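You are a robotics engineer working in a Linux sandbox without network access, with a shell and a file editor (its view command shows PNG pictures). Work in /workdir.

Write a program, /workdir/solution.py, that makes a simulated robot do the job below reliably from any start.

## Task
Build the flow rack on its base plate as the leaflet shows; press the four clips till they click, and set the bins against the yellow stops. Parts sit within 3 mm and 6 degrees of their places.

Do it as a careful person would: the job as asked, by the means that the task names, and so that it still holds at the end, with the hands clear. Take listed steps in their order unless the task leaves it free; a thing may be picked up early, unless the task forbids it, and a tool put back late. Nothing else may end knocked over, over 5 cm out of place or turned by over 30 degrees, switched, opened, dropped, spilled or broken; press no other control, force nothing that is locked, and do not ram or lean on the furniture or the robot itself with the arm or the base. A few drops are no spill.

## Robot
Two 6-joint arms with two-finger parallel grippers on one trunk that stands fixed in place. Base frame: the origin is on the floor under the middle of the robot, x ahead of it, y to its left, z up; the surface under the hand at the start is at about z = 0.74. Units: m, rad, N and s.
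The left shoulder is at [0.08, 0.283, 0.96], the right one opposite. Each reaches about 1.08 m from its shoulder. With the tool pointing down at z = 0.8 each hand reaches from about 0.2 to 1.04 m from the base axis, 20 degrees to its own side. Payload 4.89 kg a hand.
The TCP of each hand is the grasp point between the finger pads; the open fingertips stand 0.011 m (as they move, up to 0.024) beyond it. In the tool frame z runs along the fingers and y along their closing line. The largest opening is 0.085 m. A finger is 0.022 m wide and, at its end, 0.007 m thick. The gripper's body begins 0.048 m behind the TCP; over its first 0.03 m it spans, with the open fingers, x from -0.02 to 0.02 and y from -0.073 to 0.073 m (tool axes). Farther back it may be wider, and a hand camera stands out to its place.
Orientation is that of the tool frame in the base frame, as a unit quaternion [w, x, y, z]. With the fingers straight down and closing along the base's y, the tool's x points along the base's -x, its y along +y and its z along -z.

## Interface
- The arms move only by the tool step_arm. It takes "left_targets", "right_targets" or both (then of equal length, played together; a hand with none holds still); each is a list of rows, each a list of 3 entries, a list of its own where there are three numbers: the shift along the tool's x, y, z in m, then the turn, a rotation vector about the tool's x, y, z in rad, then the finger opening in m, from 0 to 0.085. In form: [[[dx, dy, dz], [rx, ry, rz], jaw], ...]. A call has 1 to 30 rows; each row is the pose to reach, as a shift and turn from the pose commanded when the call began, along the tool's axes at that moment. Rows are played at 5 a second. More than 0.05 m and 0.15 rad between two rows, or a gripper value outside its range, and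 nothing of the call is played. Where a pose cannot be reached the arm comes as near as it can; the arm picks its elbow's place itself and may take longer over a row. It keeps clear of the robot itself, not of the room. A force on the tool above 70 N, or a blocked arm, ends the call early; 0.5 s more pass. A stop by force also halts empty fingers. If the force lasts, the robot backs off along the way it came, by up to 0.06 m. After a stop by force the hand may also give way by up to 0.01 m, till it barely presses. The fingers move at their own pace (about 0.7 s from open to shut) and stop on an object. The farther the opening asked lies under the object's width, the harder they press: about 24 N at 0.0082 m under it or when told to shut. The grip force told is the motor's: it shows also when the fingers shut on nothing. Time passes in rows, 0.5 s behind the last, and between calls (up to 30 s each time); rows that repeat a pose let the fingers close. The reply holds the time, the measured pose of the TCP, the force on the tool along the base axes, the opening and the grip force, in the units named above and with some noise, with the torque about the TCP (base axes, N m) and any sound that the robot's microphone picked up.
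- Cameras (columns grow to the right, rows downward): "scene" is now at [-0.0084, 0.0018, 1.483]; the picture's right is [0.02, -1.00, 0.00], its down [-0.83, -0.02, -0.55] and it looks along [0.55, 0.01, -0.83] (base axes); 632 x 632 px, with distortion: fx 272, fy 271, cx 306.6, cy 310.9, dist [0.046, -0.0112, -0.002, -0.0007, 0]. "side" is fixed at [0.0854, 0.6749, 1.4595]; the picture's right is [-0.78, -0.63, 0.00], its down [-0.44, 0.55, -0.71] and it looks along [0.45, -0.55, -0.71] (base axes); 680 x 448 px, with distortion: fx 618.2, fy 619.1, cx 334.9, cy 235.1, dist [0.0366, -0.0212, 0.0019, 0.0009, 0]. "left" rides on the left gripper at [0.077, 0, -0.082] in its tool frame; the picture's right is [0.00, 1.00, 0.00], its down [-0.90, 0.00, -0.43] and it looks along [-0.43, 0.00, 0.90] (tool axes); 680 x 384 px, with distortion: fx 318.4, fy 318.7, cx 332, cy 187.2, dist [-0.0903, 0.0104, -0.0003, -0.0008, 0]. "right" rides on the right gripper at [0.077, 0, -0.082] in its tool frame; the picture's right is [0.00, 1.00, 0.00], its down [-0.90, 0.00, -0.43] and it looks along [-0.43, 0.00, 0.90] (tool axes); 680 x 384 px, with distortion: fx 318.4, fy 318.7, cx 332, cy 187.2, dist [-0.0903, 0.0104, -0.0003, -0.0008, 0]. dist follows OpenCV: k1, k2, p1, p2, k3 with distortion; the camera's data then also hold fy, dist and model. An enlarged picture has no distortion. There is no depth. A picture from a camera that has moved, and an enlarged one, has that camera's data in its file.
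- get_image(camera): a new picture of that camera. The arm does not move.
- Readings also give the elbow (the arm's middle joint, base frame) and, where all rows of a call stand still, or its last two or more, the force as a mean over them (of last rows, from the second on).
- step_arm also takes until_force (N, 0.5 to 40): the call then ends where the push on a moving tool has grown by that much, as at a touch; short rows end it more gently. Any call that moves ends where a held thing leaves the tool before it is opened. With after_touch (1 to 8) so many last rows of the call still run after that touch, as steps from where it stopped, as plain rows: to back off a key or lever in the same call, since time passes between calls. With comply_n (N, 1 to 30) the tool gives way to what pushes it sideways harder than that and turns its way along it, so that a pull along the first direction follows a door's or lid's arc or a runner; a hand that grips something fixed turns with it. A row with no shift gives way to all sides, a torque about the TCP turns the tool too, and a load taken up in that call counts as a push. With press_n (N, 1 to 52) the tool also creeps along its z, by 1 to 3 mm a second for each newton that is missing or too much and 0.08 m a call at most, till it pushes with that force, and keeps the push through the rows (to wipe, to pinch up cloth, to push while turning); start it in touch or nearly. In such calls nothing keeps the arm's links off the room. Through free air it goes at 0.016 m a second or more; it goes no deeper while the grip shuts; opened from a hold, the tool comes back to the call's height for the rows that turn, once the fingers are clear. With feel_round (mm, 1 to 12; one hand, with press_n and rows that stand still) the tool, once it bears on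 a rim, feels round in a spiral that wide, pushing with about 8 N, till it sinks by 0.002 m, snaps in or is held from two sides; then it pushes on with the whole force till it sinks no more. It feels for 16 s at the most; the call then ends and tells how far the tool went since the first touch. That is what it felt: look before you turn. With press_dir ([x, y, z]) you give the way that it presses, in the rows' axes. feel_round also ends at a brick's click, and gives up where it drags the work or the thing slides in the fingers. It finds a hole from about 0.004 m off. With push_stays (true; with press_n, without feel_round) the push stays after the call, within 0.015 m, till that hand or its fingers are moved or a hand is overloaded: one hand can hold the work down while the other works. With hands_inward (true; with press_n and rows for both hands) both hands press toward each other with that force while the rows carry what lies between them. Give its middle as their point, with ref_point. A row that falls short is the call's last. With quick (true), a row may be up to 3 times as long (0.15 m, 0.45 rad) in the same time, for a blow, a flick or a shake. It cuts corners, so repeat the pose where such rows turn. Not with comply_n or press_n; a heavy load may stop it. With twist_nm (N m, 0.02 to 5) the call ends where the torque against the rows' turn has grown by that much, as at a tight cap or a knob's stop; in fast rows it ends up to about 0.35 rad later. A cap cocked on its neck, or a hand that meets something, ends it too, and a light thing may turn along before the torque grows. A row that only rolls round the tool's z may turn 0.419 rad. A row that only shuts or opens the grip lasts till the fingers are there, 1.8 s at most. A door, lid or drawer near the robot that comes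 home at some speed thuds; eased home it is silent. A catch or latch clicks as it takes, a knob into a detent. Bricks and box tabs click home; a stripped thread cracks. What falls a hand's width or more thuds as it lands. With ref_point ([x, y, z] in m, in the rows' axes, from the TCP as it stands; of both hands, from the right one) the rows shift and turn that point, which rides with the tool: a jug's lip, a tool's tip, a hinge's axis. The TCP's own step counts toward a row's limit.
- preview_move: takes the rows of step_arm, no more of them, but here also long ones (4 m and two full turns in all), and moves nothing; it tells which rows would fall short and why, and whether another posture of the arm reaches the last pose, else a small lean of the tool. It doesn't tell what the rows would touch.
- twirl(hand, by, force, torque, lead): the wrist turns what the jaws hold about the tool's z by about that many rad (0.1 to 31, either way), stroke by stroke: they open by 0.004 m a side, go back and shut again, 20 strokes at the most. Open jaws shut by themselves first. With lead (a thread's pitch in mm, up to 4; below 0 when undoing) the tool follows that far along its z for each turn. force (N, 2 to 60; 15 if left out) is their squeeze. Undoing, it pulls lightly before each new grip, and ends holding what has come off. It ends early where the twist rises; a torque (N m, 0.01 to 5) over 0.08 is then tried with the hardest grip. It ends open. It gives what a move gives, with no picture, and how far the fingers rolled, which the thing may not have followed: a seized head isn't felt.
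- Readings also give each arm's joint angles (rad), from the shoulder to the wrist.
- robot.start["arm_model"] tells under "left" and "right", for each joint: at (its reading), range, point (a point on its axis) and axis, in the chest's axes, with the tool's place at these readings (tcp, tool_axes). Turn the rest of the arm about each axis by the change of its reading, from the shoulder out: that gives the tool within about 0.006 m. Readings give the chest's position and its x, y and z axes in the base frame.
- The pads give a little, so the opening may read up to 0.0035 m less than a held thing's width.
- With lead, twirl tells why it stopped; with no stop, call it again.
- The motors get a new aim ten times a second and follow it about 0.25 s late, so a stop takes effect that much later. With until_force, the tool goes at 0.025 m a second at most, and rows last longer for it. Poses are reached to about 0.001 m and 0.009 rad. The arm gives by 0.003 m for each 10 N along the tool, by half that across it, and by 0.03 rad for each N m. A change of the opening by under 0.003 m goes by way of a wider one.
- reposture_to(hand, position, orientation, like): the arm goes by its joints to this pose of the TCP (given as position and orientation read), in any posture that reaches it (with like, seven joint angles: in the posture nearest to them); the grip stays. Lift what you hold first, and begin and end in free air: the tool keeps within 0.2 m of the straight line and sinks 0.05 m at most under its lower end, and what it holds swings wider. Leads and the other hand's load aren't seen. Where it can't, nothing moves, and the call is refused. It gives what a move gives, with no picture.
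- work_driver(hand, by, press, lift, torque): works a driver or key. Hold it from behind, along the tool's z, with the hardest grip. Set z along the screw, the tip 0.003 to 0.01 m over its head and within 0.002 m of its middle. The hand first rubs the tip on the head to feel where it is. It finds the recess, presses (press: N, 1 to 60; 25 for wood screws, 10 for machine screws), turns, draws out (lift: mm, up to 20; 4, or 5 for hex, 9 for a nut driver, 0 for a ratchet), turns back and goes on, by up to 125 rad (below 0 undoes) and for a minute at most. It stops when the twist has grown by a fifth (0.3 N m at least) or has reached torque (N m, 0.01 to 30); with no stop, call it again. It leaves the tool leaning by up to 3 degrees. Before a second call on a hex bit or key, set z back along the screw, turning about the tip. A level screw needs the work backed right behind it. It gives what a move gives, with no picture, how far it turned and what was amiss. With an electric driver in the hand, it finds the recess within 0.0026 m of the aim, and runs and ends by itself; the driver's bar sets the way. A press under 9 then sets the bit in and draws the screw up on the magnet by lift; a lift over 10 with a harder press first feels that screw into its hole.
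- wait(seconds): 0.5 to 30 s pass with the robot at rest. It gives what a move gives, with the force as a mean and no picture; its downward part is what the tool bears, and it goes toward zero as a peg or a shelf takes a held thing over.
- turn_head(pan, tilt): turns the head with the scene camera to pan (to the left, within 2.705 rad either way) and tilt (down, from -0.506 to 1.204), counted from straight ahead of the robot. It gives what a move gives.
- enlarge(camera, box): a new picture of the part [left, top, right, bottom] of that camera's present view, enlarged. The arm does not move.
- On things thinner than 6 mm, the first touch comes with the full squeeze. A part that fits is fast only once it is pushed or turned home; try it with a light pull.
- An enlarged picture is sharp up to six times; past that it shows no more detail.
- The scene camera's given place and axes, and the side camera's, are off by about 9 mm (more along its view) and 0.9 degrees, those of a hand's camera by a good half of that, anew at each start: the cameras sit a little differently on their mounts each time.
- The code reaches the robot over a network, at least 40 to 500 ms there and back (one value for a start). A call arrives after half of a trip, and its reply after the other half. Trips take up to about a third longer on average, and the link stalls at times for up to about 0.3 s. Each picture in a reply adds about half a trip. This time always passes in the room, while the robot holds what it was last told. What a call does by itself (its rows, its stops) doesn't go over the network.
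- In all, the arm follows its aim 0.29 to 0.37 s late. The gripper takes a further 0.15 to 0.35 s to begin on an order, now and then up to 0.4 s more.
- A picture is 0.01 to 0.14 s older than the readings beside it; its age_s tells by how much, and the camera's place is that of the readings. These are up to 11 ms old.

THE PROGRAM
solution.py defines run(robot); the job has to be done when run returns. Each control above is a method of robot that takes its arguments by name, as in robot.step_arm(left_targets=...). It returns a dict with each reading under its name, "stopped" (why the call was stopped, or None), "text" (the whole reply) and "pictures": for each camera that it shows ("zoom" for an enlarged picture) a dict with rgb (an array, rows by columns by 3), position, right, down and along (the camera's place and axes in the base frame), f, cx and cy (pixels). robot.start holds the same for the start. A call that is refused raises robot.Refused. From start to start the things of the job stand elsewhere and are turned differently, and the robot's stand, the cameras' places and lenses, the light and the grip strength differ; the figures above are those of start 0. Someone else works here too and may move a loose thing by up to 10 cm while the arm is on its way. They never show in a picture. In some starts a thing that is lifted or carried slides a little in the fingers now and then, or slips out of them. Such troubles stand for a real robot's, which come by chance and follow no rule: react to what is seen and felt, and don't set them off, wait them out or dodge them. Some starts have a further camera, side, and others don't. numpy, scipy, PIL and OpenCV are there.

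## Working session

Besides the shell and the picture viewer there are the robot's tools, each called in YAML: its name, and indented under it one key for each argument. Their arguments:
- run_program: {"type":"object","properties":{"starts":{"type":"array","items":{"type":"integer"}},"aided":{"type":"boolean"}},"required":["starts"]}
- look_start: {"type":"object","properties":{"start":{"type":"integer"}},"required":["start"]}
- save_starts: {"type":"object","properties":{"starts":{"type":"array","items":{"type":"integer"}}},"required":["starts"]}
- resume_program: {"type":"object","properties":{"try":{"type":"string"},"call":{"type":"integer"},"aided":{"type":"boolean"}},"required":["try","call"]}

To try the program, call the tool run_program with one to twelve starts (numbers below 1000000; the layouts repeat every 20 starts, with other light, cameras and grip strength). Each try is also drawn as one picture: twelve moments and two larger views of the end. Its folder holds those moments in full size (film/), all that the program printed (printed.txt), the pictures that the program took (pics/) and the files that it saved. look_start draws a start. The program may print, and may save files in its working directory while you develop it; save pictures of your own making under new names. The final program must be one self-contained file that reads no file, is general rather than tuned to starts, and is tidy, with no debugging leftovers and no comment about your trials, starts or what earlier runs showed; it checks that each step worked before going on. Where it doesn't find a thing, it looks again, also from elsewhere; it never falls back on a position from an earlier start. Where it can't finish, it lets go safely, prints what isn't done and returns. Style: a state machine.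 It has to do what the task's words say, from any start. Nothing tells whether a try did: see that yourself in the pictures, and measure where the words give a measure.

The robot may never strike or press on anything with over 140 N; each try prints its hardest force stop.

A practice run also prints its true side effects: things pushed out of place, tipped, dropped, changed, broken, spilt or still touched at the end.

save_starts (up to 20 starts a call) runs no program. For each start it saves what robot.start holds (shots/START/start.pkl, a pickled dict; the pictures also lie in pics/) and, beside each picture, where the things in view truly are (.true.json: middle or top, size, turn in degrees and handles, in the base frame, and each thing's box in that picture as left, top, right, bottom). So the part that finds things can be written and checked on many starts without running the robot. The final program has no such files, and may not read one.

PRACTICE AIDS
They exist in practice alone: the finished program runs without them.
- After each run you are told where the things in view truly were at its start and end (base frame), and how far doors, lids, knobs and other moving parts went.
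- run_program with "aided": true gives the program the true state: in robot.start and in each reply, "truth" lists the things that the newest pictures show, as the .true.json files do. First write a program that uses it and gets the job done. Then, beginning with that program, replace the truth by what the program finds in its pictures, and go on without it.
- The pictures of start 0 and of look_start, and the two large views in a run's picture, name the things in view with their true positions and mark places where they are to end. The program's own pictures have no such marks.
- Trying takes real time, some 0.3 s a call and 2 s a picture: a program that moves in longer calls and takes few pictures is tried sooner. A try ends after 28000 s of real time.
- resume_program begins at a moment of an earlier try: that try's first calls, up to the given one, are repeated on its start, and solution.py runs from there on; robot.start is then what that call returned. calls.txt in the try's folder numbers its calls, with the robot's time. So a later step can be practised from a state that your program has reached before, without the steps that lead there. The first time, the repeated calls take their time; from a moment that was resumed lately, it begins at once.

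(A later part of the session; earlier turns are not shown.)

```bash
cd /workdir; ls; wc -l src/*.py; cat build.sh; ls runs 2>/dev/null | tail -20; ls -d */ 
```

```text
build.sh
dev
pics
runs
shots
solution.py
src
start0
   263 src/a_geometry.py
   105 src/b_models.py
   178 src/c_kinds.py
   391 src/d_vision.py
   186 src/e_arm.py
   261 src/f_bench.py
   344 src/g_planner.py
   482 src/h_job.py
   120 src/z_dev.py
  2330 total
#!/bin/bash
# ./build.sh dev [drop share] -> with recorder ; ./build.sh -> clean
cd /workdir
if [ "$1" = dev ]; then cat src/[a-z]_*.py | sed "s/^_DROPS = .*/_DROPS = ${2:-0.0}/" > solution.py; else cat src/[a-y]_*.py > solution.py; fi
python3 -c "import ast,sys; ast.parse(open('/workdir/solution.py').read())" && wc -l solution.py
013_start18
014_start5
015_start22
015_start25
015_start28
015_start32
015_start33
015_start36
015_start37
015_start38
016_start22
017_start22
018_start41
018_start43
018_start48
018_start51
018_start52
018_start53
018_start54
018_start55
dev/
pics/
runs/
shots/
src/
start0/
```

```bash
cd /workdir; cat src/h_job.py
```

```text
# ------------------------------------------------------------------------------- the state machine

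TABLE_HEIGHT = 0.74
HEAD_TURNS = ((0, 0.9), (-0.5, 0.9), (0.5, 0.9))
CALIBRATION_VIEWS = ((-1.6, 0.15, 0), (0, 0.45, 0.12), (0, -0.1, -0.12), (1.6, 0.15, 0))
SURVEY_POINTS = ((0.11, 0.15), (-0.06, 0.13), (-0.22, 0.15), (-0.22, -0.17), (-0.06, -0.15), (0.11, -0.17))
GAZES = [-Z] + [turned(turn(Z, side) @ turn(Y, slant), -Z) for slant in (0.35, 0.65) for side in FULL_CIRCLE[::3]]
WIGGLES = np.array([(0, 0, 0), (0, 0, 0), (1.5, 0, 0), (-1.5, 0, 0), (0, 1.5, 0), (0, -1.5, 0)]) * MM
IN_FINGERS = (0.015, 0.0005, 0.015, 0, 0.3, 0.02)
SLIDES = list(itertools.product((0, -5 * MM, 5 * MM), (0, 6 * MM, 12 * MM, -6 * MM), (0, -0.12, 0.12)))
LEAST_SLIDE = (1.4 * MM, 4 * MM, 1.6 * DEG)  # Across the line of sight, along it, and as a turn.
MOST_ROUNDS, MOST_SURVEYS, MOST_HALTS = 16, 4, 80


class State(Enum):
    FIND_PLATE = auto()
    CALIBRATE = auto()
    SURVEY = auto()
    CHOOSE = auto()
    APPROACH = auto()
    GRASP = auto()
    CARRY = auto()
    ALIGN = auto()
    SEAT = auto()
    RELEASE = auto()
    PRESS = auto()
    VERIFY = auto()
    SHOVE = auto()
    RECOVER = auto()
    SEARCH = auto()
    INSPECT = auto()
    WITHDRAW = auto()
    END = auto()


class Job:
    """The state machine. Each state is a method of the same name that returns the next state."""

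    def __init__(self, robot):
        self.robot = robot
        self.arms = [Arm(robot, "left"), Arm(robot, "right")]
        self.bench = None
        self.planner = None
        self.plan = None
        self.load = None
        self.trouble_spots = []
        self.doubted = np.inf
        self.gazes = []
        self.rounds = Counter()
        self.surveys = Counter()
        self.seatings = 0

    def run(self):
        state, halts = State.FIND_PLATE, 0
        while state is not State.END and halts < MOST_HALTS + 5:
            try:
                state = getattr(self, state.name.lower())()
            except (Halted, self.robot.Refused) as trouble:
                print(f"{self.place or 'rack'}, {state.name.lower()}: {trouble}")
                halts += 1
                state = State.RECOVER if halts < MOST_HALTS else State.WITHDRAW
        undone = [str(place) for place in PLACES if not self.bench or place not in self.bench.placed]
        print(f"Not done: {', '.join(undone)}." if undone else "The flow rack is built.")

    @property
    def place(self):
        """The first place in the leaflet's order that is still empty."""
        return self.bench and first_of(place for place in PLACES if place not in self.bench.placed)

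    # Moving and looking

    def engage(self, arm):
        """Gives the bench to one arm; the other goes to rest."""
        for other in self.arms:
            if other is not arm and not other.resting:
                self.travel(other.rest, other)
        self.arm = arm or self.arm

    def way_to(self, tool, arm):
        """A route to the pose that the robot can follow, or None."""
        routes = (self.planner.route(arm, tool, self.load, extra) for extra in (0, 0.04, 0.1))
        return first_of(route for route in routes if arm.can_follow(route))

    def travel(self, tool, arm=None):
        arm = arm or self.arm
        if not (route := self.way_to(tool, arm)):
            raise Halted("there is no route in reach")
        arm.follow(route)

    def go_to_best(self, options):
        """Goes to the cheapest of the options (cost, arm, tool pose) that is in reach, if any."""
        options = [(cost + arm.strain(tool) + arm.resting, arm, tool) for cost, arm, tool in options]
        for cost, arm, tool in sorted(options, key=lambda option: option[0])[:60]:
            if np.isfinite(cost) and self.planner.has_elbow_room(arm, tool) and self.planner.is_free(arm, tool):
                self.engage(arm)
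                if route := self.way_to(tool, arm):
                    arm.follow(route)
                    return True
        return False

    def view_from(self, options, outline):
        """Views of the outline from the best of the options: one, or none if all are out of reach."""
        if not self.go_to_best(options):
            return []
        if self.arm.jaw < OPEN:
            self.arm.set_jaw(OPEN)
        return [self.arm.view(outline)]

    def look(self, point, heading, slant, outline, arms=None):
        """Views of the outline from well above the point, with about the given heading and slant."""
        return self.view_from(
            [(15 * abs(more), arm, lookout(point, arm.outward_gaze(point, slant + more), 0.41, heading + about))
             for arm in arms or self.arms for more in (0, 0.15, -0.15, 0.3, -0.3, 0.5)
             for about in ((0,) if arms else (0, np.pi))], outline)

    def look_closely(self, point, radius, count=2):
        """Views of the point from sides where little hides it, each unlike the ones before."""
        def cost(gaze):
            sameness = [ramp(length(gaze - other), 0.75, 0.1) / age for age, other in enumerate(self.gazes[:4], 1)]
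            return 15 * self.bench.hidden(around(point + 0.01 * Z, 0.012), point - 0.33 * gaze) + 8 * sum(sameness)

        views = []
        for _ in range(count):
            options = [(price, arm, lookout(point, gaze, 0.33, heading)) for gaze, price in zip(GAZES, map(cost, GAZES))
                       for arm in self.arms for heading in FULL_CIRCLE[::3]]
            for view in self.view_from(options, around([point - 0.02 * Z, point + 0.02 * Z], radius)):
                self.gazes.insert(0, unit(point - view.eye))
                views.append(view)
        return views

    def scene_view(self, camera_pose, points):
        picture = enlarged(self.robot, "scene", camera_pose, points)
        return View(picture, camera_pose_of(picture))

    # Getting to know the bench

    def find_plate(self):
        for arm in self.arms:
            if not arm.resting:
                raised = shifted(arm.aim, (arm.rest[2, 3] - arm.aim[2, 3]) * Z)
                arm.follow(line(arm.aim, raised, FAST) + arm.swing(raised, arm.rest))
        picture = self.robot.start["pictures"]["scene"]
        for head in (None, *HEAD_TURNS):
            if head:
                self.robot.turn_head(pan=head[0], tilt=head[1])
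                picture = self.robot.get_image(camera="scene")["pictures"]["scene"]
            wide = self.scene_view(camera_pose_of(picture), around((0.65, 0, TABLE_HEIGHT), 0.55))
            for find in spot_plate(wide, TABLE_HEIGHT):
                close = self.scene_view(wide.pose, around([find.position, find.position + 0.2 * Z], 0.42))
                plate = fit_plate(close, find, np.arange(4) * np.pi / 2)
                if plate.score > SURE:
                    self.bench = Bench(plate.standing_on(TABLE_HEIGHT))
                    self.bench.find_leaflet(close, plate.pose)
                    self.planner = Planner(self.bench, self.arms)
                    return State.CALIBRATE
        return State.END

    def calibrate(self):
        bench, sightings = self.bench, []
        plate = bench.plate
        for arm in self.arms:
            bearing = arm.bearing(plate.position)
            for turn_by, slant, aside in CALIBRATION_VIEWS:
                point = plate.position + turned(turn(Z, bearing), aside * Y)
                for view in self.look(point, bearing + turn_by, slant, around(plate.corners, 0.03), [arm]):
                    seen = fit_plate(view, plate, [0] if sightings else np.arange(4) * np.pi / 2)
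                    if seen.score > DOUBTFUL:
                        sightings.append((arm, view, seen.pose))
                        plate = seen
        if min(sum(arm is other for other, _, _ in sightings) for arm in self.arms) < 3:
            self.bench = None
            raise Halted("the hand cameras do not see the base plate well enough")
        plate = calibrated(plate, sightings, (1.5, 2, 1, 0.7))
        bench.leaflet = bench.leaflet.at(plate.pose @ inverse(bench.frame) @ bench.leaflet.pose)
        bench.plate = plate
        return State.SURVEY

    def survey(self):
        bench, slant = self.bench, (0.1, 0.4, -0.25)[self.surveys[self.place] % 3]
        first, views = not self.surveys, []
        self.surveys[self.place] += 1
        for x, y in SURVEY_POINTS[::self.arm.outward]:
            outline = moved(bench.frame, box((-115, 115), (-205, 205), (0,)) + (x, y, 0))
            views += self.look(outline.mean(0), heading_of(bench.frame), slant, outline)
        if first:
            bench.leaflet = fit(bench.leaflet, views, ON_LEVEL, bench.things(without=bench.leaflet), (12, 8, 4, 2))
            bench.find_kit(views)
            return State.SURVEY if bench.lacking() else State.CHOOSE
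        self.take_stock(views + self.look_closely(bench.plate.position + 0.03 * Z, 0.17, 4))
        return State.CHOOSE

    def take_stock(self, views):
        """Brings the knowledge of the bench up to date with the views, and with closer ones where need be."""
        bench = self.bench
        bench.check_loose(views)
        self.hunt(views)
        for place in PLACES[::-1]:
            if (place in bench.placed and not bench.lacking() and not bench.is_fast(place)
                    and bench.seems_off(place, views)):
                del bench.placed[place]
                self.check_place(place)
                self.hunt(views)

    def hunt(self, views):
        """Examines what the views show of parts that are unaccounted for."""
        for kind in self.bench.lacking():
            for suspect in self.bench.suspects(kind, views):
                if self.bench.has_room(suspect, 12 * MM):
                    self.examine(suspect)
                if not self.bench.lacking()[kind]:
                    break

    def examine(self, guess, views=()):
        """Counts in the loose part that close views show near the guess, if there is one."""
        views = views or self.look_closely(guess.position, guess.shape.radius + 0.035)
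        if part := self.bench.identified(guess, views):
            self.bench.loose.append(part)
            self.bench.searched.clear()

    def check_place(self, place, views=()):
        """Counts a place as filled if the views, or else closer ones, show its part there."""
        bench, wanted = self.bench, self.bench.wanted(place)
        part = bench.measured(place, views)
        if part.score < SURE or not bench.in_place(place, part):
            views = [*views, *self.look_closely(wanted.position, wanted.shape.radius + 0.03)]
            part = bench.measured(place, views)
        if bench.in_place(place, part):
            bench.placed[place] = part
        else:
            print(f"{place}: not seen in its place")
            self.examine(part, views)

    # Bringing one part to its place

    def choose(self):
        place = self.place
        if place is None:
            return State.INSPECT
        if not any(part.kind is place.kind for part in self.bench.loose):
            return State.SURVEY if self.surveys[place] < MOST_SURVEYS else State.WITHDRAW
        self.rounds[place] += 1
        if self.rounds[place] > MOST_ROUNDS:
            return State.WITHDRAW
        while plan := self.planner.next_plan(place):
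            self.engage(plan.arm)
            refused = [tool for tool, way_in in plan.stops if not plan.arm.reaches(visit(tool, way_in))]
            if not refused:
                self.plan, self.trouble_spots = plan, [plan.part.position]
                return State.SHOVE if isinstance(plan, Shove) else State.APPROACH
            self.planner.refusals[plan.arm] += refused
        return State.SURVEY if self.surveys[place] < MOST_SURVEYS else State.WITHDRAW

    def approach(self):
        """Looks at the part from above its hold. What this view leaves in doubt is searched for, once."""
        arm, bench, plan = self.arm, self.bench, self.plan
        arm.jaw = OPEN
        self.travel(backed(plan.pick.tool, STANDOFF))
        view = arm.view(around(plan.part.corners, 0.05))
        searched, self.doubted = length(plan.part.position - self.doubted) < 3 * MM, np.inf
        if searched or coverage(plan.part, [view], bench.things(without=plan.part)) < 0.4:
            return State.GRASP
        bench.loose.remove(plan.part)
        seen = best_fit(bench.both_ways(plan.part), [view], ON_LEVEL, bench.things())
        if seen.score < max(0.6 * plan.part.score, SURE):
            print(f"{self.place}: the {seen.kind.name} is not seen where it was")
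            self.doubted = plan.part.position
            return State.SEARCH
        bench.loose.append(seen)
        if spots := bench.check_loose([view]):
            self.doubted, self.trouble_spots = seen.position, spots
            return State.SEARCH
        shift = seen.pose @ inverse(plan.part.pose)
        pick = self.planner.stance(arm, seen.at(shift @ plan.pick.part_pose), plan.hold, bench.things(without=seen),
                                   plan.pick.way_in)
        if not pick or apart(pick.tool, plan.pick.tool)[1] > 10 * DEG:
            return State.CHOOSE
        plan.part, plan.pick = seen, pick
        return State.GRASP

    def grasp(self):
        arm, plan, pick = self.arm, self.plan, self.plan.pick
        self.planner.failures[plan.hold] += 1
        self.bench.loose.remove(plan.part)
        arm.jaw = pick.jaw
        arm.move_to(backed(pick.tool, STANDOFF))
        arm.feel_through(pick.tool, slack=4 * MM)
        if plan.part.top - plan.part.bottom < 5 * MM:
            self.feel_for_ground()
        x, _, z = moved(inverse(arm.pose), pick.tool[:3, 3])
        arm.set_jaw(max(plan.hold.width - SQUEEZE, SHUT))
        if not (arm.holding and abs(arm.width - plan.hold.width) < 2.5 * MM):
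            raise Halted(f"the fingers closed to {arm.width / MM:.0f} mm")
        if pick.way_in:
            arm.feel_through(*(shifted(arm.aim, shift) for shift in pick.way_in[::-1]))
        self.planner.failures[plan.hold] -= 1
        self.load = plan.part.at(pose((x, 0, z)) @ inverse(plan.hold.pose))
        self.seatings, arm.clicked = 0, False
        return State.CARRY

    def feel_for_ground(self):
        """Sets the hand so that the fingertips, which stretch as they close, end on what a flat part lies on."""
        arm = self.arm
        arm.move_to(shifted(arm.aim, 2 * MM * Z))
        arm.move_to(shifted(arm.aim, -0.014 * Z), CREEPING / 2, touch=3)
        arm.move_to(shifted(backed(arm.aim, fingertip(self.plan.hold.width) - fingertip(arm.jaw)), -0.5 * MM * Z))

    def put_tool(self, shift):
        """The tool pose that has the load at a shift from where it is to be left."""
        return shifted(self.plan.put.part_pose, shift) @ inverse(self.load.pose)

    def carry(self):
        self.travel(self.put_tool(self.plan.target.way_in[0] + HOVER))
        return State.ALIGN

    def follow_slide(self):
        """Looks at the load and takes note if it has slid in the fingers."""
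        tool = self.arm.pose
        expected = self.load.at(tool @ self.load.pose)
        view = self.arm.view(around(expected.corners, 0.012))
        guesses = [expected.at(tool @ pose((x, 0, z), angle * Y) @ self.load.pose) for x, z, angle in SLIDES]
        near = best_fit([expected], [view], IN_FINGERS, reaches=(1.2, 0.7), axes=tool)
        far = best_fit(guesses, [view], IN_FINGERS, reaches=(3, 2, 1.2, 0.7), axes=tool)
        seen = far if far.score > 1.1 * near.score else near
        slide = change_between(self.load.pose, inverse(tool) @ seen.pose) * (1, 0, 1, 0, 1, 0)
        ray = unit(self.load.position - CAMERA[:3, 3])
        sizes = length(np.cross(slide[:3], ray)), abs(slide[:3] @ ray), abs(slide[4])
        if seen.score > DOUBTFUL and np.greater(sizes, LEAST_SLIDE).any():
            self.load = seen.at(nudged(self.load.pose, slide))

    def align(self):
        arm, plan = self.arm, self.plan
        self.follow_slide()
        hold = Hold(inverse(self.load.pose), plan.hold.width)
        put = self.planner.stance(arm, self.load.at(plan.put.part_pose), hold, self.bench.things(), plan.target.way_in)
        if put:
            plan.put = put
        elif plan.target.place and apart(hold.pose, plan.hold.pose)[0] > 2 * MM:
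            raise Halted("the part has slid too far in the fingers")
        return State.SEAT

    def seat(self):
        arm, target = self.arm, self.plan.target
        wiggle = turned(self.bench.frame, WIGGLES[self.seatings])
        up = self.bench.wanted(target.place).pose[:3, 2] if target.place else Z
        run_up = target.way_in[-1] - (target.way_in[-1] @ up) * up
        way_in = [arm.aim, *(self.put_tool(shift + wiggle) for shift in target.way_in)]
        if not arm.follow(path(way_in, GENTLE), touch=5):
            self.push_down(self.put_tool(run_up), up)
        short = (arm.pose - self.put_tool(run_up))[:3, 3] @ up
        if target.place and short > 3 * MM and not arm.clicked:
            print(f"{self.place}: stopped {short / MM:.0f} mm above its place")
            clear = shifted(arm.aim, max(target.way_in[-1] @ up - short, 0) * up)
            arm.follow(path([arm.aim, clear, way_in[0]], SLOW))
            self.seatings += 1
            if self.seatings == len(WIGGLES):
                raise Halted("the part does not go in")
            return State.ALIGN
        if length(run_up) > MM:
            arm.move_to(self.put_tool((short + 0.5 * MM) * up), CREEPING, touch=3)
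        return State.RELEASE

    def push_down(self, home, up):
        """Lowers the load till it bears; where it is slowed by the mouth of its place, it is pushed again."""
        arm, target = self.arm, self.plan.target
        for _ in range(4 if target.place else 1):
            before = (arm.pose - home)[:3, 3] @ up
            arm.move_to(shifted(arm.aim, -(before + 18 * MM) * up), CREEPING, touch=target.push)
            if arm.clicked or not 3 * MM < (arm.pose - home)[:3, 3] @ up < before - 0.5 * MM:
                break

    def release(self):
        arm, plan, place = self.arm, self.plan, self.plan.target.place
        self.load, self.trouble_spots = None, [plan.put.part_pose[:3, 3]]
        arm.ease_open(plan.put.jaw)
        arm.move_to(backed(arm.aim, STANDOFF))
        if place:
            return State.PRESS if place.kind is CLIP and not arm.clicked else State.VERIFY
        self.examine(plan.part.at(plan.put.part_pose))
        return State.SEARCH if self.bench.lacking()[plan.part.kind] else State.CHOOSE

    def press(self):
        """Presses a part that stands in its place home, with the shut fingers."""
        wanted = self.bench.wanted(self.place)
        home = np.append(wanted.position[:2], wanted.top + fingertip(SHUT))
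        options = [(0, arm, pose(home + 0.04 * Z, (arm.bearing(home) + about) * Z) @ DOWNWARD)
                   for arm in self.arms for about in (0, 1.5, -1.5)]
        if not self.go_to_best(options):
            raise Halted("no hand can press the part")
        arm = self.arm
        arm.set_jaw(SHUT)
        above, arm.clicked = arm.aim, False
        arm.move_to(shifted(above, -0.06 * Z), GENTLE, touch=1.5 * self.place.push)
        short = arm.pose[2, 3] - home[2]
        arm.move_to(shifted(above, 0.04 * Z))
        arm.set_jaw(OPEN)
        if abs(short) > 2 * MM and not arm.clicked:
            raise Halted(f"the part's top is {short / MM:.0f} mm off")
        return State.VERIFY

    def verify(self):
        bench, place = self.bench, self.place
        if place.kind is CLIP and self.arm.clicked:
            bench.placed[place] = bench.wanted(place)
        else:
            self.check_place(place, [self.arm.view(around(bench.wanted(place).corners, 0.02))])
        if place in bench.placed:
            self.planner.failures.clear()
        return State.SEARCH if place not in bench.placed and bench.lacking() else State.CHOOSE

    # Troubles and the end

    def shove(self):
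        arm, plan = self.arm, self.plan
        outside = backed(plan.start, STANDOFF)
        self.travel(outside)
        arm.set_jaw(SHUT)
        self.bench.loose.remove(plan.part)
        arm.feel_through(plan.start, slack=4 * MM)
        start, self.trouble_spots = arm.aim, [plan.goal.position]
        arm.move_to(plan.end @ inverse(plan.start) @ start, GENTLE, touch=6)
        arm.follow(path([arm.aim, start, outside], SLOW))
        return State.SEARCH

    def let_go(self):
        """Sets down what the hand holds, right where it is, and backs the hand out."""
        arm, self.load = self.arm, None
        if arm.holding:
            with suppress(Halted):
                arm.move_to(shifted(arm.aim, (self.bench.level - arm.aim[2, 3]) * Z), GENTLE, touch=4)
            arm.set_jaw(min(arm.width + 8 * MM, OPEN))
        if self.bench and not self.planner.is_free(arm, arm.pose):
            corners = [(backed(arm.aim, back), STANDOFF - back) for back in np.linspace(STANDOFF, 0, 5)]
            ways = [path([arm.aim, corner, shifted(corner, rise * Z)], SLOW) for corner, rise in corners]
            arm.follow(first_of(filter(arm.can_follow, ways)) or [arm.aim])

    def recover(self):
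        arm, plan = self.arm, self.plan
        if self.bench is None:
            return State.FIND_PLATE
        if not self.surveys:
            return State.CALIBRATE
        if self.load:
            arm.set_jaw(arm.jaw)
            self.trouble_spots.insert(0, moved(arm.pose, self.load.position))
            if arm.holding and plan.target.place:
                plan.put, plan.target = plan.pick, Target(plan.pick.part_pose[None], 0, plan.pick.way_in or (HOVER,))
                self.seatings = 0
                return State.CARRY
        self.let_go()
        return State.SEARCH

    def search(self):
        bench, place = self.bench, self.place
        while self.trouble_spots:
            spot = np.append(self.trouble_spots[0][:2], bench.level + 0.03)
            self.trouble_spots = [other for other in self.trouble_spots if length((other - spot)[:2]) > 0.06]
            views = self.look_closely(spot, 0.15, 3 if length(spot - bench.plate.position) < 0.18 else 2)
            if place and bench.lacking()[place.kind]:
                part = bench.measured(place, views)
                if part.score > SURE and coverage(part, views) > 0.6 and bench.in_place(place, part):
                    return State.PRESS if place.push > 10 else State.VERIFY
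            self.take_stock(views)
            if not bench.lacking():
                return State.CHOOSE
        return State.SURVEY if self.surveys[place] < MOST_SURVEYS else State.CHOOSE

    def inspect(self):
        self.take_stock(self.look_closely(moved(self.bench.frame, np.array([-0.02, 0, 0.11])), 0.13))
        return State.WITHDRAW if self.place is None else State.CHOOSE

    def withdraw(self):
        self.let_go()
        if self.bench:
            self.engage(None)
        return State.END


def run(robot):
    Job(robot).run()
```

```bash
cd /workdir; cat src/e_arm.py src/c_kinds.py
```

```text
# -------------------------------------------------------------------------------------------- arms

OPEN, SHUT = 0.085, 0.0
SQUEEZE = 12 * MM
DOWNWARD = turn(Y, np.pi)
CAMERA = pose((0.077, 0, -0.082), -0.445 * Y) @ turn(Z, np.pi / 2)
GAZE = 0.27
REST_BEARING = 2.2  # So far round that a resting arm's shoulder leaves room for the other hand.
WIDE_SWING = 1.3
FAST, BRISK, SLOW, GENTLE, CREEPING = np.array([45, 25, 15, 5, 2]) * MM


class Halted(Exception):
    """A step could not be carried through."""


def lookout(point, gaze, distance, heading):
    """The tool pose from which the camera sees the point past the fingers, looking along the gaze."""
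    tool = turn_onto(-Z, gaze) @ turn(Z, heading) @ DOWNWARD @ turn(Y, GAZE)
    return shifted(tool, point - distance * gaze - turned(tool, CAMERA[:3, 3]))


class Arm:
    """One arm with its gripper and camera."""

    def __init__(self, robot, side):
        self.robot = robot
        self.side = side
        self.outward = 1 if side == "left" else -1
        self.shoulder = np.add(robot.start["chest position"], robot.start["arm_model"][side]["point"][0])
        self.rest = pose(self.shoulder, REST_BEARING * self.outward * Z) @ pose((0.35, 0, 0.17)) @ DOWNWARD
        self.reply = robot.start
        self.aim = self.pose
        self.jaw = OPEN
        self.mount = np.eye(4)
        self.clicked = False

    def reading(self, name):
        return np.array(self.reply[f"{self.side}_{name}"])

    @property
    def pose(self):
        rotation = Rotation.from_quat(np.roll(self.reading("orientation"), -1))
        return pose(self.reading("position"), rotation.as_rotvec())

    @property
    def width(self):
        return float(np.clip(self.reading("grip_width"), SHUT, OPEN))

    @property
    def holding(self):
        return self.width > self.jaw + 1.2 * MM

    @property
    def resting(self):
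        return apart(self.pose, self.rest)[0] < 0.03

    def bearing(self, point):
        x, y, _ = point - self.shoulder
        return np.arctan2(y, x)

    def outward_gaze(self, point, slant):
        """The direction that looks down at the point, slanting away from the shoulder."""
        return turned(turn(Z, self.bearing(point)) @ turn(Y, -slant), -Z)

    def posture(self, tools):
        """For tool poses: the arm's pan, the wrist's roll, the arm's span and the wrist's joints."""
        wrist = tools[..., :3, 3] - 0.242 * tools[..., :3, 2]
        x, y, _ = np.moveaxis(wrist - self.shoulder, -1, 0)
        pan = np.arctan2(y, x) + self.outward * np.arcsin(0.134 / np.maximum(np.hypot(x, y), 0.134))
        ahead = np.stack([np.cos(pan), np.sin(pan), 0 * pan], -1)
        aside = np.cross(Z, ahead)
        pitch = np.arctan2(-np.sum(tools[..., :3, 2] * ahead, -1), -tools[..., 2, 2])[..., None]
        roll = np.arctan2(-np.sum(tools[..., :3, 0] * aside, -1), np.sum(tools[..., :3, 1] * aside, -1))
        bend = wrist + 0.1 * (np.sin(pitch) * Z - np.cos(pitch) * ahead)
        forearm = bend + 0.134 * self.outward * aside
        return pan, roll, length(forearm - self.shoulder), (wrist, bend, forearm)

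    def strain(self, tools):
        """How awkward tool poses are for this arm; infinite where they are out of its reach."""
        _, roll, span, (wrist, _, _) = self.posture(tools)
        tilt = np.arccos(np.clip(-tools[..., 2, 2], -1, 1))
        nearness = length((tools[..., :3, 3] - self.shoulder)[..., :2])
        crossing = length((wrist - self.shoulder * (1, -1, 1))[..., :2])
        cost = (tilt / (15 * DEG) + 0.3 * abs(roll) + 3 * ramp(span, 0.72, 0.805) + 3 * ramp(span, 0.24, 0.13)
                + 3 * ramp(nearness, 0.28, 0.16) + 5 * ramp(crossing, 0.4, 0.22))
        possible = (abs(roll) < 2.98) & (span > 0.13) & (span < 0.805) & (tilt < 66 * DEG)
        return np.where(possible, cost, np.inf)

    def wrist_clear(self, tool, things):
        """Whether the wrist's links keep off the things."""
        wrist, bend, forearm = self.posture(tool)[3]
        points = np.concatenate([np.linspace(wrist, bend, 3), np.linspace(bend, forearm, 4)])
        return all(thing.shape.distance(moved(inverse(thing.pose), points)).min() > 0.06
                   for thing in things if thing.bounds[1][2] > points[:, 2].min() - 0.06)

    def swing(self, start, end, step=FAST):
        """Poses from start to end round the shoulder, with the wrist's roll kept in range.

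        A wide swing is made with the arm drawn in, so that it keeps off the room.
        """
        def coordinates(tool):
            x, y, z = tool[:3, 3] - self.shoulder
            lean = unit(np.cross(-Z, tool[:3, 2])) * np.arccos(np.clip(-tool[2, 2], -1, 1))
            unwound = sum(self.posture(tool)[:2])
            heading = unwound + wrapped(heading_of(pose(rotvec=-lean) @ tool) - unwound)
            return np.array([np.arctan2(y, x), np.hypot(x, y), z, heading, *lean])

        def tool_at(angle, radius, height, heading, *lean):
            position = self.shoulder + (radius * np.cos(angle), radius * np.sin(angle), height)
            return pose(position, lean) @ turn(Z, heading) @ DOWNWARD

        def leg(first, last):
            way = length((last - first)[:3] * (max(first[1], last[1]), 1, 1))
            count = int(max(way / step, length((last - first)[3:]) / 0.12)) + 1
            return [tool_at(*values) for values in np.linspace(first, last, count + 1)]

        ends = [coordinates(start), coordinates(end)]
        (inner, outer), corner = sorted(ends, key=lambda values: values[1]), np.mean(ends, 0)
        if abs(inner[0] - outer[0]) > WIDE_SWING:
            corner = np.array([outer[0], inner[1], corner[2], corner[3] + outer[0] - corner[0], *inner[4:]])
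        return leg(ends[0], corner)[:-1] + leg(corner, ends[1])

    def rows(self, tools, jaws=None):
        """The tool poses, with these openings or else the present one, as the targets of a call."""
        rows, rotvec = [], np.zeros(3)
        for tool, jaw in zip(tools, jaws or itertools.repeat(self.jaw)):
            step = inverse(self.aim) @ tool
            short = rotvec_of(step)
            both_ways = np.array([short, short - 2 * np.pi * unit(short)])
            rotvec = both_ways[length(both_ways - rotvec).argmin()]
            rows.append([step[:3, 3].tolist(), rotvec.tolist(), jaw])
        return {f"{self.side}_targets": rows}

    def can_follow(self, tools):
        return "fall short" not in self.robot.preview_move(**self.rows(thinned(np.array(tools), 30)))["text"]

    def reaches(self, tools):
        """Whether the robot lets this arm swing to the first of the poses and go on through the rest."""
        return self.can_follow([*thinned(np.array(self.swing(self.aim, tools[0])), 12), *tools[1:]])

    def step(self, tools, jaws=None, **options):
        """One call that moves through the poses. Tells whether a touch that was asked for ended it."""
        self.reply = self.robot.step_arm(**self.rows(tools, jaws), **options)
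        self.clicked |= any(sound in str(self.reply.get("heard")) for sound in ("snap", "click"))
        reason = self.reply["stopped"] or ("out of reach" in self.reply["text"] and "the arm fell short")
        self.aim = self.pose if reason else tools[-1]
        if reason and "as much as was asked" not in reason:
            raise Halted(reason)
        return bool(reason)

    def follow(self, tools, touch=None):
        """Moves through the poses and comes to rest. Tells whether a push of touch (N) ended the move."""
        options = {"until_force": touch} if touch else {}
        tools = np.array([*tools, tools[-1], tools[-1]])
        if any(self.step(leg, **options) for leg in np.array_split(tools, (len(tools) + 29) // 30)):
            return True
        self.aim = nudged(self.aim, 0.25 * change_between(self.aim, self.pose))
        return False

    def move_to(self, tool, step=SLOW, touch=None):
        return self.follow(line(self.aim, tool, step), touch)

    def feel_through(self, *tools, slack=0):
        """Moves through the poses in what should be free air, but for a slack before the last."""
        if self.follow(path([self.aim, *tools], GENTLE), touch=5) and apart(self.pose, tools[-1])[0] > slack:
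            raise Halted("the hand touched something on its way")

    def set_jaw(self, jaw):
        self.jaw = float(jaw)
        self.follow([self.aim])

    def ease_open(self, jaw):
        """Opens the fingers so slowly that what they held gets no kick."""
        jaws = np.linspace(self.jaw, jaw, 24).tolist()[4:]
        self.step([self.aim] * len(jaws), jaws)
        self.jaw = jaws[-1]

    def view(self, points):
        """A view of the points from the hand's camera."""
        picture = enlarged(self.robot, self.side, self.pose @ CAMERA @ self.mount, points)
        told = camera_pose_of(picture)
        told[:3, 3] = moved(self.pose, CAMERA[:3, 3])
        return View(picture, told, [gripper(self.pose, self.width, with_camera=False)], self.mount)


# ------------------------------------------------------------------------- the parts and the leaflet

UPRIGHT, HALF_TURN = np.eye(4), turn(Z, np.pi)
OVERTURNED, ON_SIDE, ON_END = turn(X, np.pi), turn(X, np.pi / 2), turn(Y, np.pi / 2)
FULL_CIRCLE = np.arange(0, 360, 15) * DEG
MAKESHIFT = 8


@dataclass(frozen=True, eq=False)
class Hold:
    """A way to hold a part: the tool's pose in the part's frame and the width between the fingers.

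    One that costs MAKESHIFT or more serves only to shift or turn the part on the table.
    """
    pose: np.ndarray
    width: float
    cost: float = 0.0


def holds(axis, width, spot, depths, cost=0.0, shifts=(0,)):
    """The holds that close along an axis of the part and come at a spot from all round (in mm).

    The fingertips reach one of the depths beyond the spot. A shift sets the hand along the part toward
    its camera's side, so that the camera sees the end of a long part. Later depths and shifts cost more.
    """
    found, lengthwise = [], np.cross(axis, Z)
    for (deep, depth), (far, shift) in itertools.product(enumerate(depths), enumerate(shifts)):
        for closing, lean in itertools.product((axis, -axis), FULL_CIRCLE):
            along = turned(turn(axis, lean), -Z if lengthwise.any() else X)
            to_camera = np.cross(closing, along)
            tips = np.add(spot, depth * along + shift * np.sign(to_camera @ lengthwise) * lengthwise) * MM
            tool = pose(tips - fingertip(width * MM) * along)
            tool[:3, :3] = np.column_stack([to_camera, closing, along])
            found.append(Hold(tool, width * MM, cost + 1.5 * deep + far))
    return found


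def makeshifts(*pinches):
    """Makeshift holds, from the axis, the width and the spot of each pinch."""
    return [hold for pinch in pinches for hold in holds(*pinch, (5,), MAKESHIFT)]


def nips(axis, width, spot, cost):
    """The holds that take the sign with the fingertips' very edges where it lies flat."""
    found = []
    for hold in holds(axis, width, spot, (0,), cost):
        across, _, along = hold.pose[0, :3]
        if abs(along) > 0.6:
            shift = np.sign(along) * (0.8 - 11 * abs(across)) * MM * X
            found.append(replace(hold, pose=shifted(hold.pose, shift)))
    return found


@dataclass(frozen=True, eq=False)
class Kind:
    """A kind of thing.

    Rests are the ways it can lie, the best first. Twins are the turns that leave it looking the same,
    besides any turn about its spin axis. Footings are the heights above the table where it may be laid
    out, and cradles the poses in the rack's frame where it can be left safely.
    """
    name: str
    shape: Shape
    rests: tuple = (UPRIGHT,)
    twins: tuple = (UPRIGHT,)
    holds: list = ()
    spin_axis: np.ndarray = None
    footings: tuple = (0.0,)
    cradles: tuple = ()

    @cached_property
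    def likenesses(self):
        if self.spin_axis is None:
            return np.array(self.twins)
        return np.array([turn(self.spin_axis, angle) @ twin for twin in self.twins for angle in FULL_CIRCLE])

    @cached_property
    def attitudes(self):
        """The rests and, some 15 degrees apart, all other ways it can be tilted."""
        attitudes = list(self.rests)
        for up in all_round(600):
            if (np.array(attitudes)[:, 2, :3] @ self.likenesses[:, :3, :3] @ up).max() < np.cos(15 * DEG):
                attitudes.append(turn_onto(up, Z))
        return attitudes


def post_kind(name, colour, size):
    return Kind(name, pipe_shape(colour, size), (UPRIGHT, ON_END), (UPRIGHT, OVERTURNED),
                holds(Y, 28, (0, 0, size / 2 - 20), (14, 6))
                + makeshifts((Y, 28, (0, 0, 0)), (Y, 28, (0, 0, size / 2 - 6))), spin_axis=Z)


def bin_kind(colour):
    return Kind(f"{colour} bin", bin_shape(colour), (UPRIGHT, ON_END, ON_SIDE, ON_SIDE.T, ON_END.T, OVERTURNED),
                holds=holds(Y, 48, (4, 0, 6), (12, 4)) + holds(X, 2.5, (38.75, 0, 10), (8,), 5)
                + makeshifts(*((axis, width, (8, y, z)) for y in (-22.75, 22.75)
                               for axis, width, z in ((Y, 2.5, 10), (Z, 42, 0)))))


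LONG_POST = post_kind("cream post", "grey", 95)
SHORT_POST = post_kind("blue post", "blue", 70)
SADDLE = Kind("saddle", saddle_shape(), (UPRIGHT, turn(Y, 83 * DEG), ON_SIDE, OVERTURNED), (UPRIGHT, HALF_TURN),
              holds(X, 42.6, (0, 0, 6), (14, 6)) + holds(X, 35.6, (0, 0, 16), (6,), 2)
              + holds(Y, 36, (0, 0, -8), (7, 1), 2)
              + makeshifts((unit(X + Y), 36, (0, 0, -14)), (unit(X - Y), 36, (0, 0, -14)),
                           (X, 3.5, (16, 0, 15)), (Z, 44, (14, 0, 0)), (Y, 26, (16, 0, 12))))
RAIL = Kind("rail", pipe_shape("grey", 210, ON_SIDE), twins=(UPRIGHT, HALF_TURN),
            holds=[hold for hold in holds(X, 28, (0, 0, 0), (12, 8, 4.5), shifts=(27, 42, 12, 0, -20))
                   + makeshifts((X, 28, (0, 70, 0))) if hold.pose[2, 2] < -0.8],
            spin_axis=Y, footings=(0, 6 * MM, 8 * MM),
            cradles=tuple(pose((-0.01, y, 0.02), np.pi / 2 * Z) for y in (0.16, -0.16)))
CLIP = Kind("clip", clip_shape(), (UPRIGHT, ON_SIDE, ON_END, OVERTURNED), (UPRIGHT, HALF_TURN),
            holds(X, 42.6, (0, 0, -2), (8, 4, 0)) + holds(Y, 24, (0, 0, 11), (12, 4), 3)
            + makeshifts((unit(7 * X + 4 * Y), 48.9, (0, 0, -2)), (unit(7 * X - 4 * Y), 48.9, (0, 0, -2)),
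                         (X, 2.2, (20.2, 0, -4)), (Y, 24, (17, 0, 2)), (Z, 2.2, (0, 0, 11.4))))
TRACK = Kind("track", track_shape(), (UPRIGHT, turn(X, 67 * DEG), turn(X, -67 * DEG), OVERTURNED),
             holds=holds(Y, 56, (0, 0, 7), (14, 6, 1), shifts=(18, 32, 0))
             + makeshifts((X, 4, (-48.6, 0, -15)), (X, 4, (-93, 0, 14)), (Y, 56, (65, 0, 7)), (Y, 56, (-65, 0, 7)),
                          (Y, 3, (0, 26.5, 10)), (Y, 3, (0, -26.5, 10))))
RED_BIN, YELLOW_BIN = bin_kind("red"), bin_kind("yellow")
SIGN = Kind("sign", centred([("green", box((0, 3), (0, 70), (0, 46)))]), (ON_END,), (UPRIGHT, HALF_TURN),
            holds(Y, 70, (0, 0, 8), (8, 2)) + nips(Y, 70, (0, 0, 8), 4) + nips(Z, 46, (0, 0, 0), MAKESHIFT),
            footings=(3 * MM,))
PLATE = Kind("base plate", plate_shape())
STANDS = stand_shapes()
LEAFLET = Kind("leaflet", centred([("grey", prism([(0, 0), (145, 268), (146, 0)], 211))], 12 * MM))


@dataclass(frozen=True, eq=False)
class Place:
    """Where a part belongs, in the rack's frame, and how it gets there.

    The way in is a list of shifts from the place in the part's axes, the last one just clear of it.
    The part is pushed home with push (N). Play tells how far it can be off once it is in.
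    """
    kind: Kind
    where: str
    pose: np.ndarray
    way_in: np.ndarray
    push: float
    play: tuple
    carrier: "Place" = None

    def __str__(self):
        return f"{self.kind.name} ({self.where})"


def leaflet_places():
    """The places of all parts, in the leaflet's order."""
    def place(kind, where, frame, position, way_in, push, play, carrier=None):
        return Place(kind, where, frame @ pose(np.array(position) * MM), np.array(way_in) * MM, push,
                     tuple(np.array(play) * ((MM,) * 3 + (DEG,) * 3)), carrier)

    ends = (("back", 65, 95), ("front", -65, 70))
    sides = (("left", 1), ("right", -1))
    corners = [(f"{end} {side}", x, 85 * way, size) for end, x, size in ends for side, way in sides]
    slope = pose(108.5 * MM * Z, -np.arctan2(25, 130) * Y)
    posts = [place(LONG_POST if x > 0 else SHORT_POST, where, UPRIGHT, (x, y, 8 + size / 2),
                   [(0, 0, 29)], 12, (2, 2, 0, 0, 0, 0)) for where, x, y, size in corners]
    saddles = [place(SADDLE, where, UPRIGHT, (x, y, size + 10), [(0, 0, 24)], 12, (2, 2, 0, 0, 0, 90))
               for where, x, y, size in corners]
    rails = [place(RAIL, end, UPRIGHT, (x, 0, size + 26), [(0, 0, 24)], 8, (1, 20, 0, 0, 0, 0))
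             for end, x, size in ends]
    clips = [place(CLIP, where, UPRIGHT, (x, y, size + 30.7), [(0, 0, 20)], 14, (2, 10, 0, 0, 0, 5))
             for where, x, y, size in corners]
    tracks = [place(TRACK, side, slope, (0, 36.3 * way, 14), [(0, 0, 23)], 6, (2, 20, 0, 0, 0, 5))
              for side, way in sides]
    bins = [place(kind, track.where, track.pose, (-52, 0, 24), [(4, 0, 18)], 4, (20, 3, 0, 0, 0, 3), track)
            for kind, track in ((YELLOW_BIN, tracks[1]), (RED_BIN, tracks[0]))]
    sign = place(SIGN, "front slot", UPRIGHT, (-106, 0, 31), [(-20, 0, 35), (0, 0, 17)], 11,
                 (5.2, 2, 0, 0, 12, 3))
    return posts + saddles + rails + clips + tracks + bins + [sign]


PLACES = leaflet_places()
KIT = Counter(place.kind for place in PLACES)
```

```bash
cd /workdir/dev; cat tseat.py; cat tmoved.py; sed -n 1,80p rec.py; cat lg.sh
```

```text
"""tseat.py kind runs: believed load against the truth at each align, rack frame"""
from rec import *
for run in sys.argv[2:]:
    R=load(run); S=states(run); F,M=calib(run); print(run)
    loc=lambda v:(turned(inverse(F),v)*1e3).round(1)
    for k,(nm,a,b) in enumerate(S):
        if nm=='align' and b['load'] and sys.argv[1] in b['load'][0] and b['plan']['to_place']:
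            t=TH(b['load']); t=t.at(b['tool']@t.pose); tr=true_of(R,b['n'],t,.05)
            pl=PLACES[b['place']]; c=pl.carrier and TH(b['placed'][PLACES.index(pl.carrier)]); ct=c and true_of(R,b['n'],c)
            n=next(n for n in range(b['n']+1,len(R)) if R[n][2].get('stopped')); r=R[n][2]; T=tool(r,b['side'])
            L=T@TH(b['load']).pose
            print(' ',b['n'],b['side'][0],'load err',tr is not None and loc(t.position-tr),'carrier err',c and loc(c.position-ct),'stop',loc(L[:3,3]-b['plan']['put_part'][:3,3]),np.degrees(turned(inverse(F),rotvec_of(L@inverse(b['plan']['put_part'])))).round(1),'F',turned(inverse(F),np.array(r[b['side']+'_ft_force'])).round(),S[k+2][0])
"""tmoved.py runs: placed parts that truly moved by >1.2 mm after being placed"""
from rec import *
for run in sys.argv[1:]:
    R=load(run); S=states(run); F,M=calib(run); last={}; out=[]
    for k,(nm,a,b) in enumerate(S):
        for i,t in (b['placed'] or {}).items():
            tr=true_of(R,b['n'],TH(t),.03)
            if tr is None: continue
            if i in last and length(tr-last[i])>1.5e-3:
                p=b['plan']; out.append(f"  {b['n']} {nm} {p and p['part'][0]} {b['side'][0]}: {PLACES[i]} {(turned(inverse(F),tr-last[i])*1e3).round(1)}")
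            last[i]=tr
    print(run,*out,sep='\n')
from lib import *
import sys
def load(run):
    out=[]; f=open(f'/workdir/runs/{run}/rec.pkl','rb')
    while True:
        try: out.append(pickle.load(f))
        except Exception: return out
def unpack(r):
    if isinstance(r,str): return r
    return {**r,'pictures':{c:{**p,'rgb':cv2.imdecode(p['rgb'],1)} for c,p in r['pictures'].items()}}
def pic(R,n): return next(iter(unpack(R[n][2])['pictures'].values()))
def tool(r,side): return pose(r[side+'_position'],Rotation.from_quat(np.roll(r[side+'_orientation'],-1)).as_rotvec())
def calls(R,a,b):
    for n in range(a,b+1):
        name,kw,r=R[n]
        if isinstance(r,str): print(n,name,'REFUSED',r[:200]); continue
        if name=='step_arm':
            s='left' if 'left_targets' in kw else 'right'; rows=kw[s+'_targets']
            print(n,f"t{r['t']:.0f}",s[0],len(rows),'rows',(np.array(rows[-1][0])*1000).round(1),f'j{rows[-1][2]*1000:.0f}',{k:v for k,v in kw.items() if 'targets' not in k} or '','->',(np.array(r[s+'_position'])*1000).round(1),'F',np.round(r[s+'_ft_force'],1),f"w{r[s+'_grip_width']*1000:.1f}",(r['stopped'] or '')[:70],r.get('heard') or '')
        elif name=='preview_move': print(n,name,r['text'][:150].replace('\n',' '))
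        else: print(n,name,kw)
class Stop(BaseException): pass
class Replay:
    class Refused(Exception): pass
    def __init__(s,R,until): s.R=R; s.n=0; s.until=until; s.start=unpack(R[0][2]); s.t=0
    def __getattr__(s,name):
        def call(**kw):
            if s.n>=s.until or s.n+1>=len(s.R): raise Stop
            s.n+=1; nm,k,r=s.R[s.n]
            if nm!=name: print('DIVERGED',s.n,nm,name); raise Stop
            if isinstance(r,str): raise s.Refused(r)
            return unpack(r)
        return call
def calib(run):
    import re
    l=[x for x in open(f'/workdir/runs/{run}/log.txt') if 'calibrate' in x][-1]
    v=[eval(x) for x in re.findall(r'\[[^\]]*\]',l)]
    return np.load(f'/workdir/runs/{run}/frame.npy'),{'left':pose(np.array(v[1])*MM,np.radians(v[2])),'right':pose(np.array(v[3])*MM,np.radians(v[4]))}
def reading_before(R,n):
    while isinstance(R[n][2],str) or 'left_position' not in R[n][2]: n-=1
    return R[n][2]
def view_at(R,n,mounts):
    side=R[n][1]['camera']; r=reading_before(R,n); p=pic(R,n); T=tool(r,side)
    told=camera_pose_of(p); told[:3,3]=moved(T,CAMERA[:3,3])
    v=View(p,told,[gripper(T,float(np.clip(r[side+'_grip_width'],0,.085)),False)],mounts[side]); v.tool=T; v.side=side; return v
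def truth(R,n):
    while n>=0 and (isinstance(R[n][2],str) or not R[n][2].get('truth')): n-=1
    return R[n][2]['truth']
def save(ims,cols=2,fn='/tmp/a.png',w=None):
    if w: ims=[cv2.resize(i,(w,int(i.shape[0]*w/i.shape[1])),interpolation=cv2.INTER_AREA) for i in ims]
    sheet(ims,cols,fn)
if __name__=='__main__':
    R=load(sys.argv[1])
    if sys.argv[2]=='p':
        ims=[]
        for n in map(int,sys.argv[3:]):
            im=pic(R,n)['rgb'].copy(); cv2.putText(im,str(n),(5,20),0,0.7,(255,255,0),2); ims.append(im)
        save(ims,2 if len(ims)>1 else 1,w=680)
    else: calls(R,int(sys.argv[2]),int(sys.argv[3]))
KINDS={k.name:k for k in [*KIT,LEAFLET,PLATE]}
def TH(t): return t and Thing(KINDS[t[0]].shape,t[1],KINDS[t[0]],t[2])
def states(run): return pickle.load(open(f'/workdir/runs/{run}/states.pkl','rb'))
def bench_of(s,F):
    b=Bench(Thing(PLATE.shape,F,PLATE)); b.loose=[TH(t) for t in s['loose']]; b.placed={PLACES[i]:TH(t) for i,t in s['placed'].items()}; b.leaflet=TH(s['leaflet']); return b
def true_of(R,n,t,lim=0.015):
    c=[np.array(x['centre']) for x in truth(R,n) if NAMES.get(x['name']) is t.kind]
    c=[x for x in c if length(x-t.position)<lim]
    return min(c,key=lambda x:length(x-t.position)) if c else None
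def recal(run,R,S):
    F,M0=calib(run)
    if not run.startswith('008'): return F,M0
    class A: pass
    arms={s:A() for s in M0}
    for s in M0: arms[s].mount=M0[s]
    a,b=[(a['n'],b['n']) for nm,a,b in S if nm=='calibrate'][0]
    V=[view_at(R,n,M0) for n in range(a+1,b+1) if R[n][0]=='enlarge']
    return calibrated(Thing(PLATE.shape,F,PLATE),[(arms[v.side],v,F) for v in V],(1,0.7)).pose,{s:arms[s].mount for s in arms}
#!/bin/bash
# lg.sh run from to : condensed log between call numbers
awk -v a=$2 -v b=$3 '{n=substr($1,2)+0; if(substr($1,1,1)!="#" || (n>=a && n<=b)) print}' /workdir/runs/$1/log.txt | grep -v "release  >VERIFY\|carry    $\|grasp    w" | sed 's/  */ /g; s/, /,/g; s/ c[0-9.]* / /' | cut -c1-${4:-170}
```

```bash
cd /workdir; for r in runs/018_*; do echo "== $r"; grep -v "^$" $r/printed.txt | cut -c1-140 | head -20; done
```

```text
== runs/018_start41
cream post (back right): stopped 3 mm above its place
cream post (back right): stopped 3 mm above its place
cream post (back right): stopped 4 mm above its place
cream post (back right): stopped 3 mm above its place
cream post (back right): stopped 3 mm above its place
cream post (back right): stopped 3 mm above its place
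cream post (back right), seat: the part does not go in
track (right), carry: stopped in row 13 (right hand): the held thing left the tool; the commanded pose is now the measured one
The flow rack is built.
== runs/018_start43
red bin (left): stopped 12 mm above its place
red bin (left): stopped 12 mm above its place
The flow rack is built.
== runs/018_start48
blue post (front right), carry: stopped in row 9 (right hand): the held thing left the tool; the commanded pose is now the measured one
saddle (back left), grasp: the fingers closed to 30 mm
saddle (front left): stopped 4 mm above its place
The flow rack is built.
== runs/018_start51
track (right), align: the part has slid too far in the fingers
red bin (left): stopped 12 mm above its place
red bin (left): stopped 12 mm above its place
red bin (left): stopped 12 mm above its place
red bin (left): stopped 12 mm above its place
The flow rack is built.
== runs/018_start52
blue post (front right): the blue post is not seen where it was
blue post (front right): stopped 3 mm above its place
red bin (left), carry: stopped in row 18 (right hand): the held thing left the tool; the commanded pose is now the measured one
The flow rack is built.
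== runs/018_start53
The flow rack is built.
== runs/018_start54
red bin (left): stopped 12 mm above its place
red bin (left): stopped 12 mm above its place
red bin (left): stopped 12 mm above its place
red bin (left): stopped 12 mm above its place
The flow rack is built.
== runs/018_start55
clip (back left), grasp: the fingers closed to 30 mm
The flow rack is built.
```

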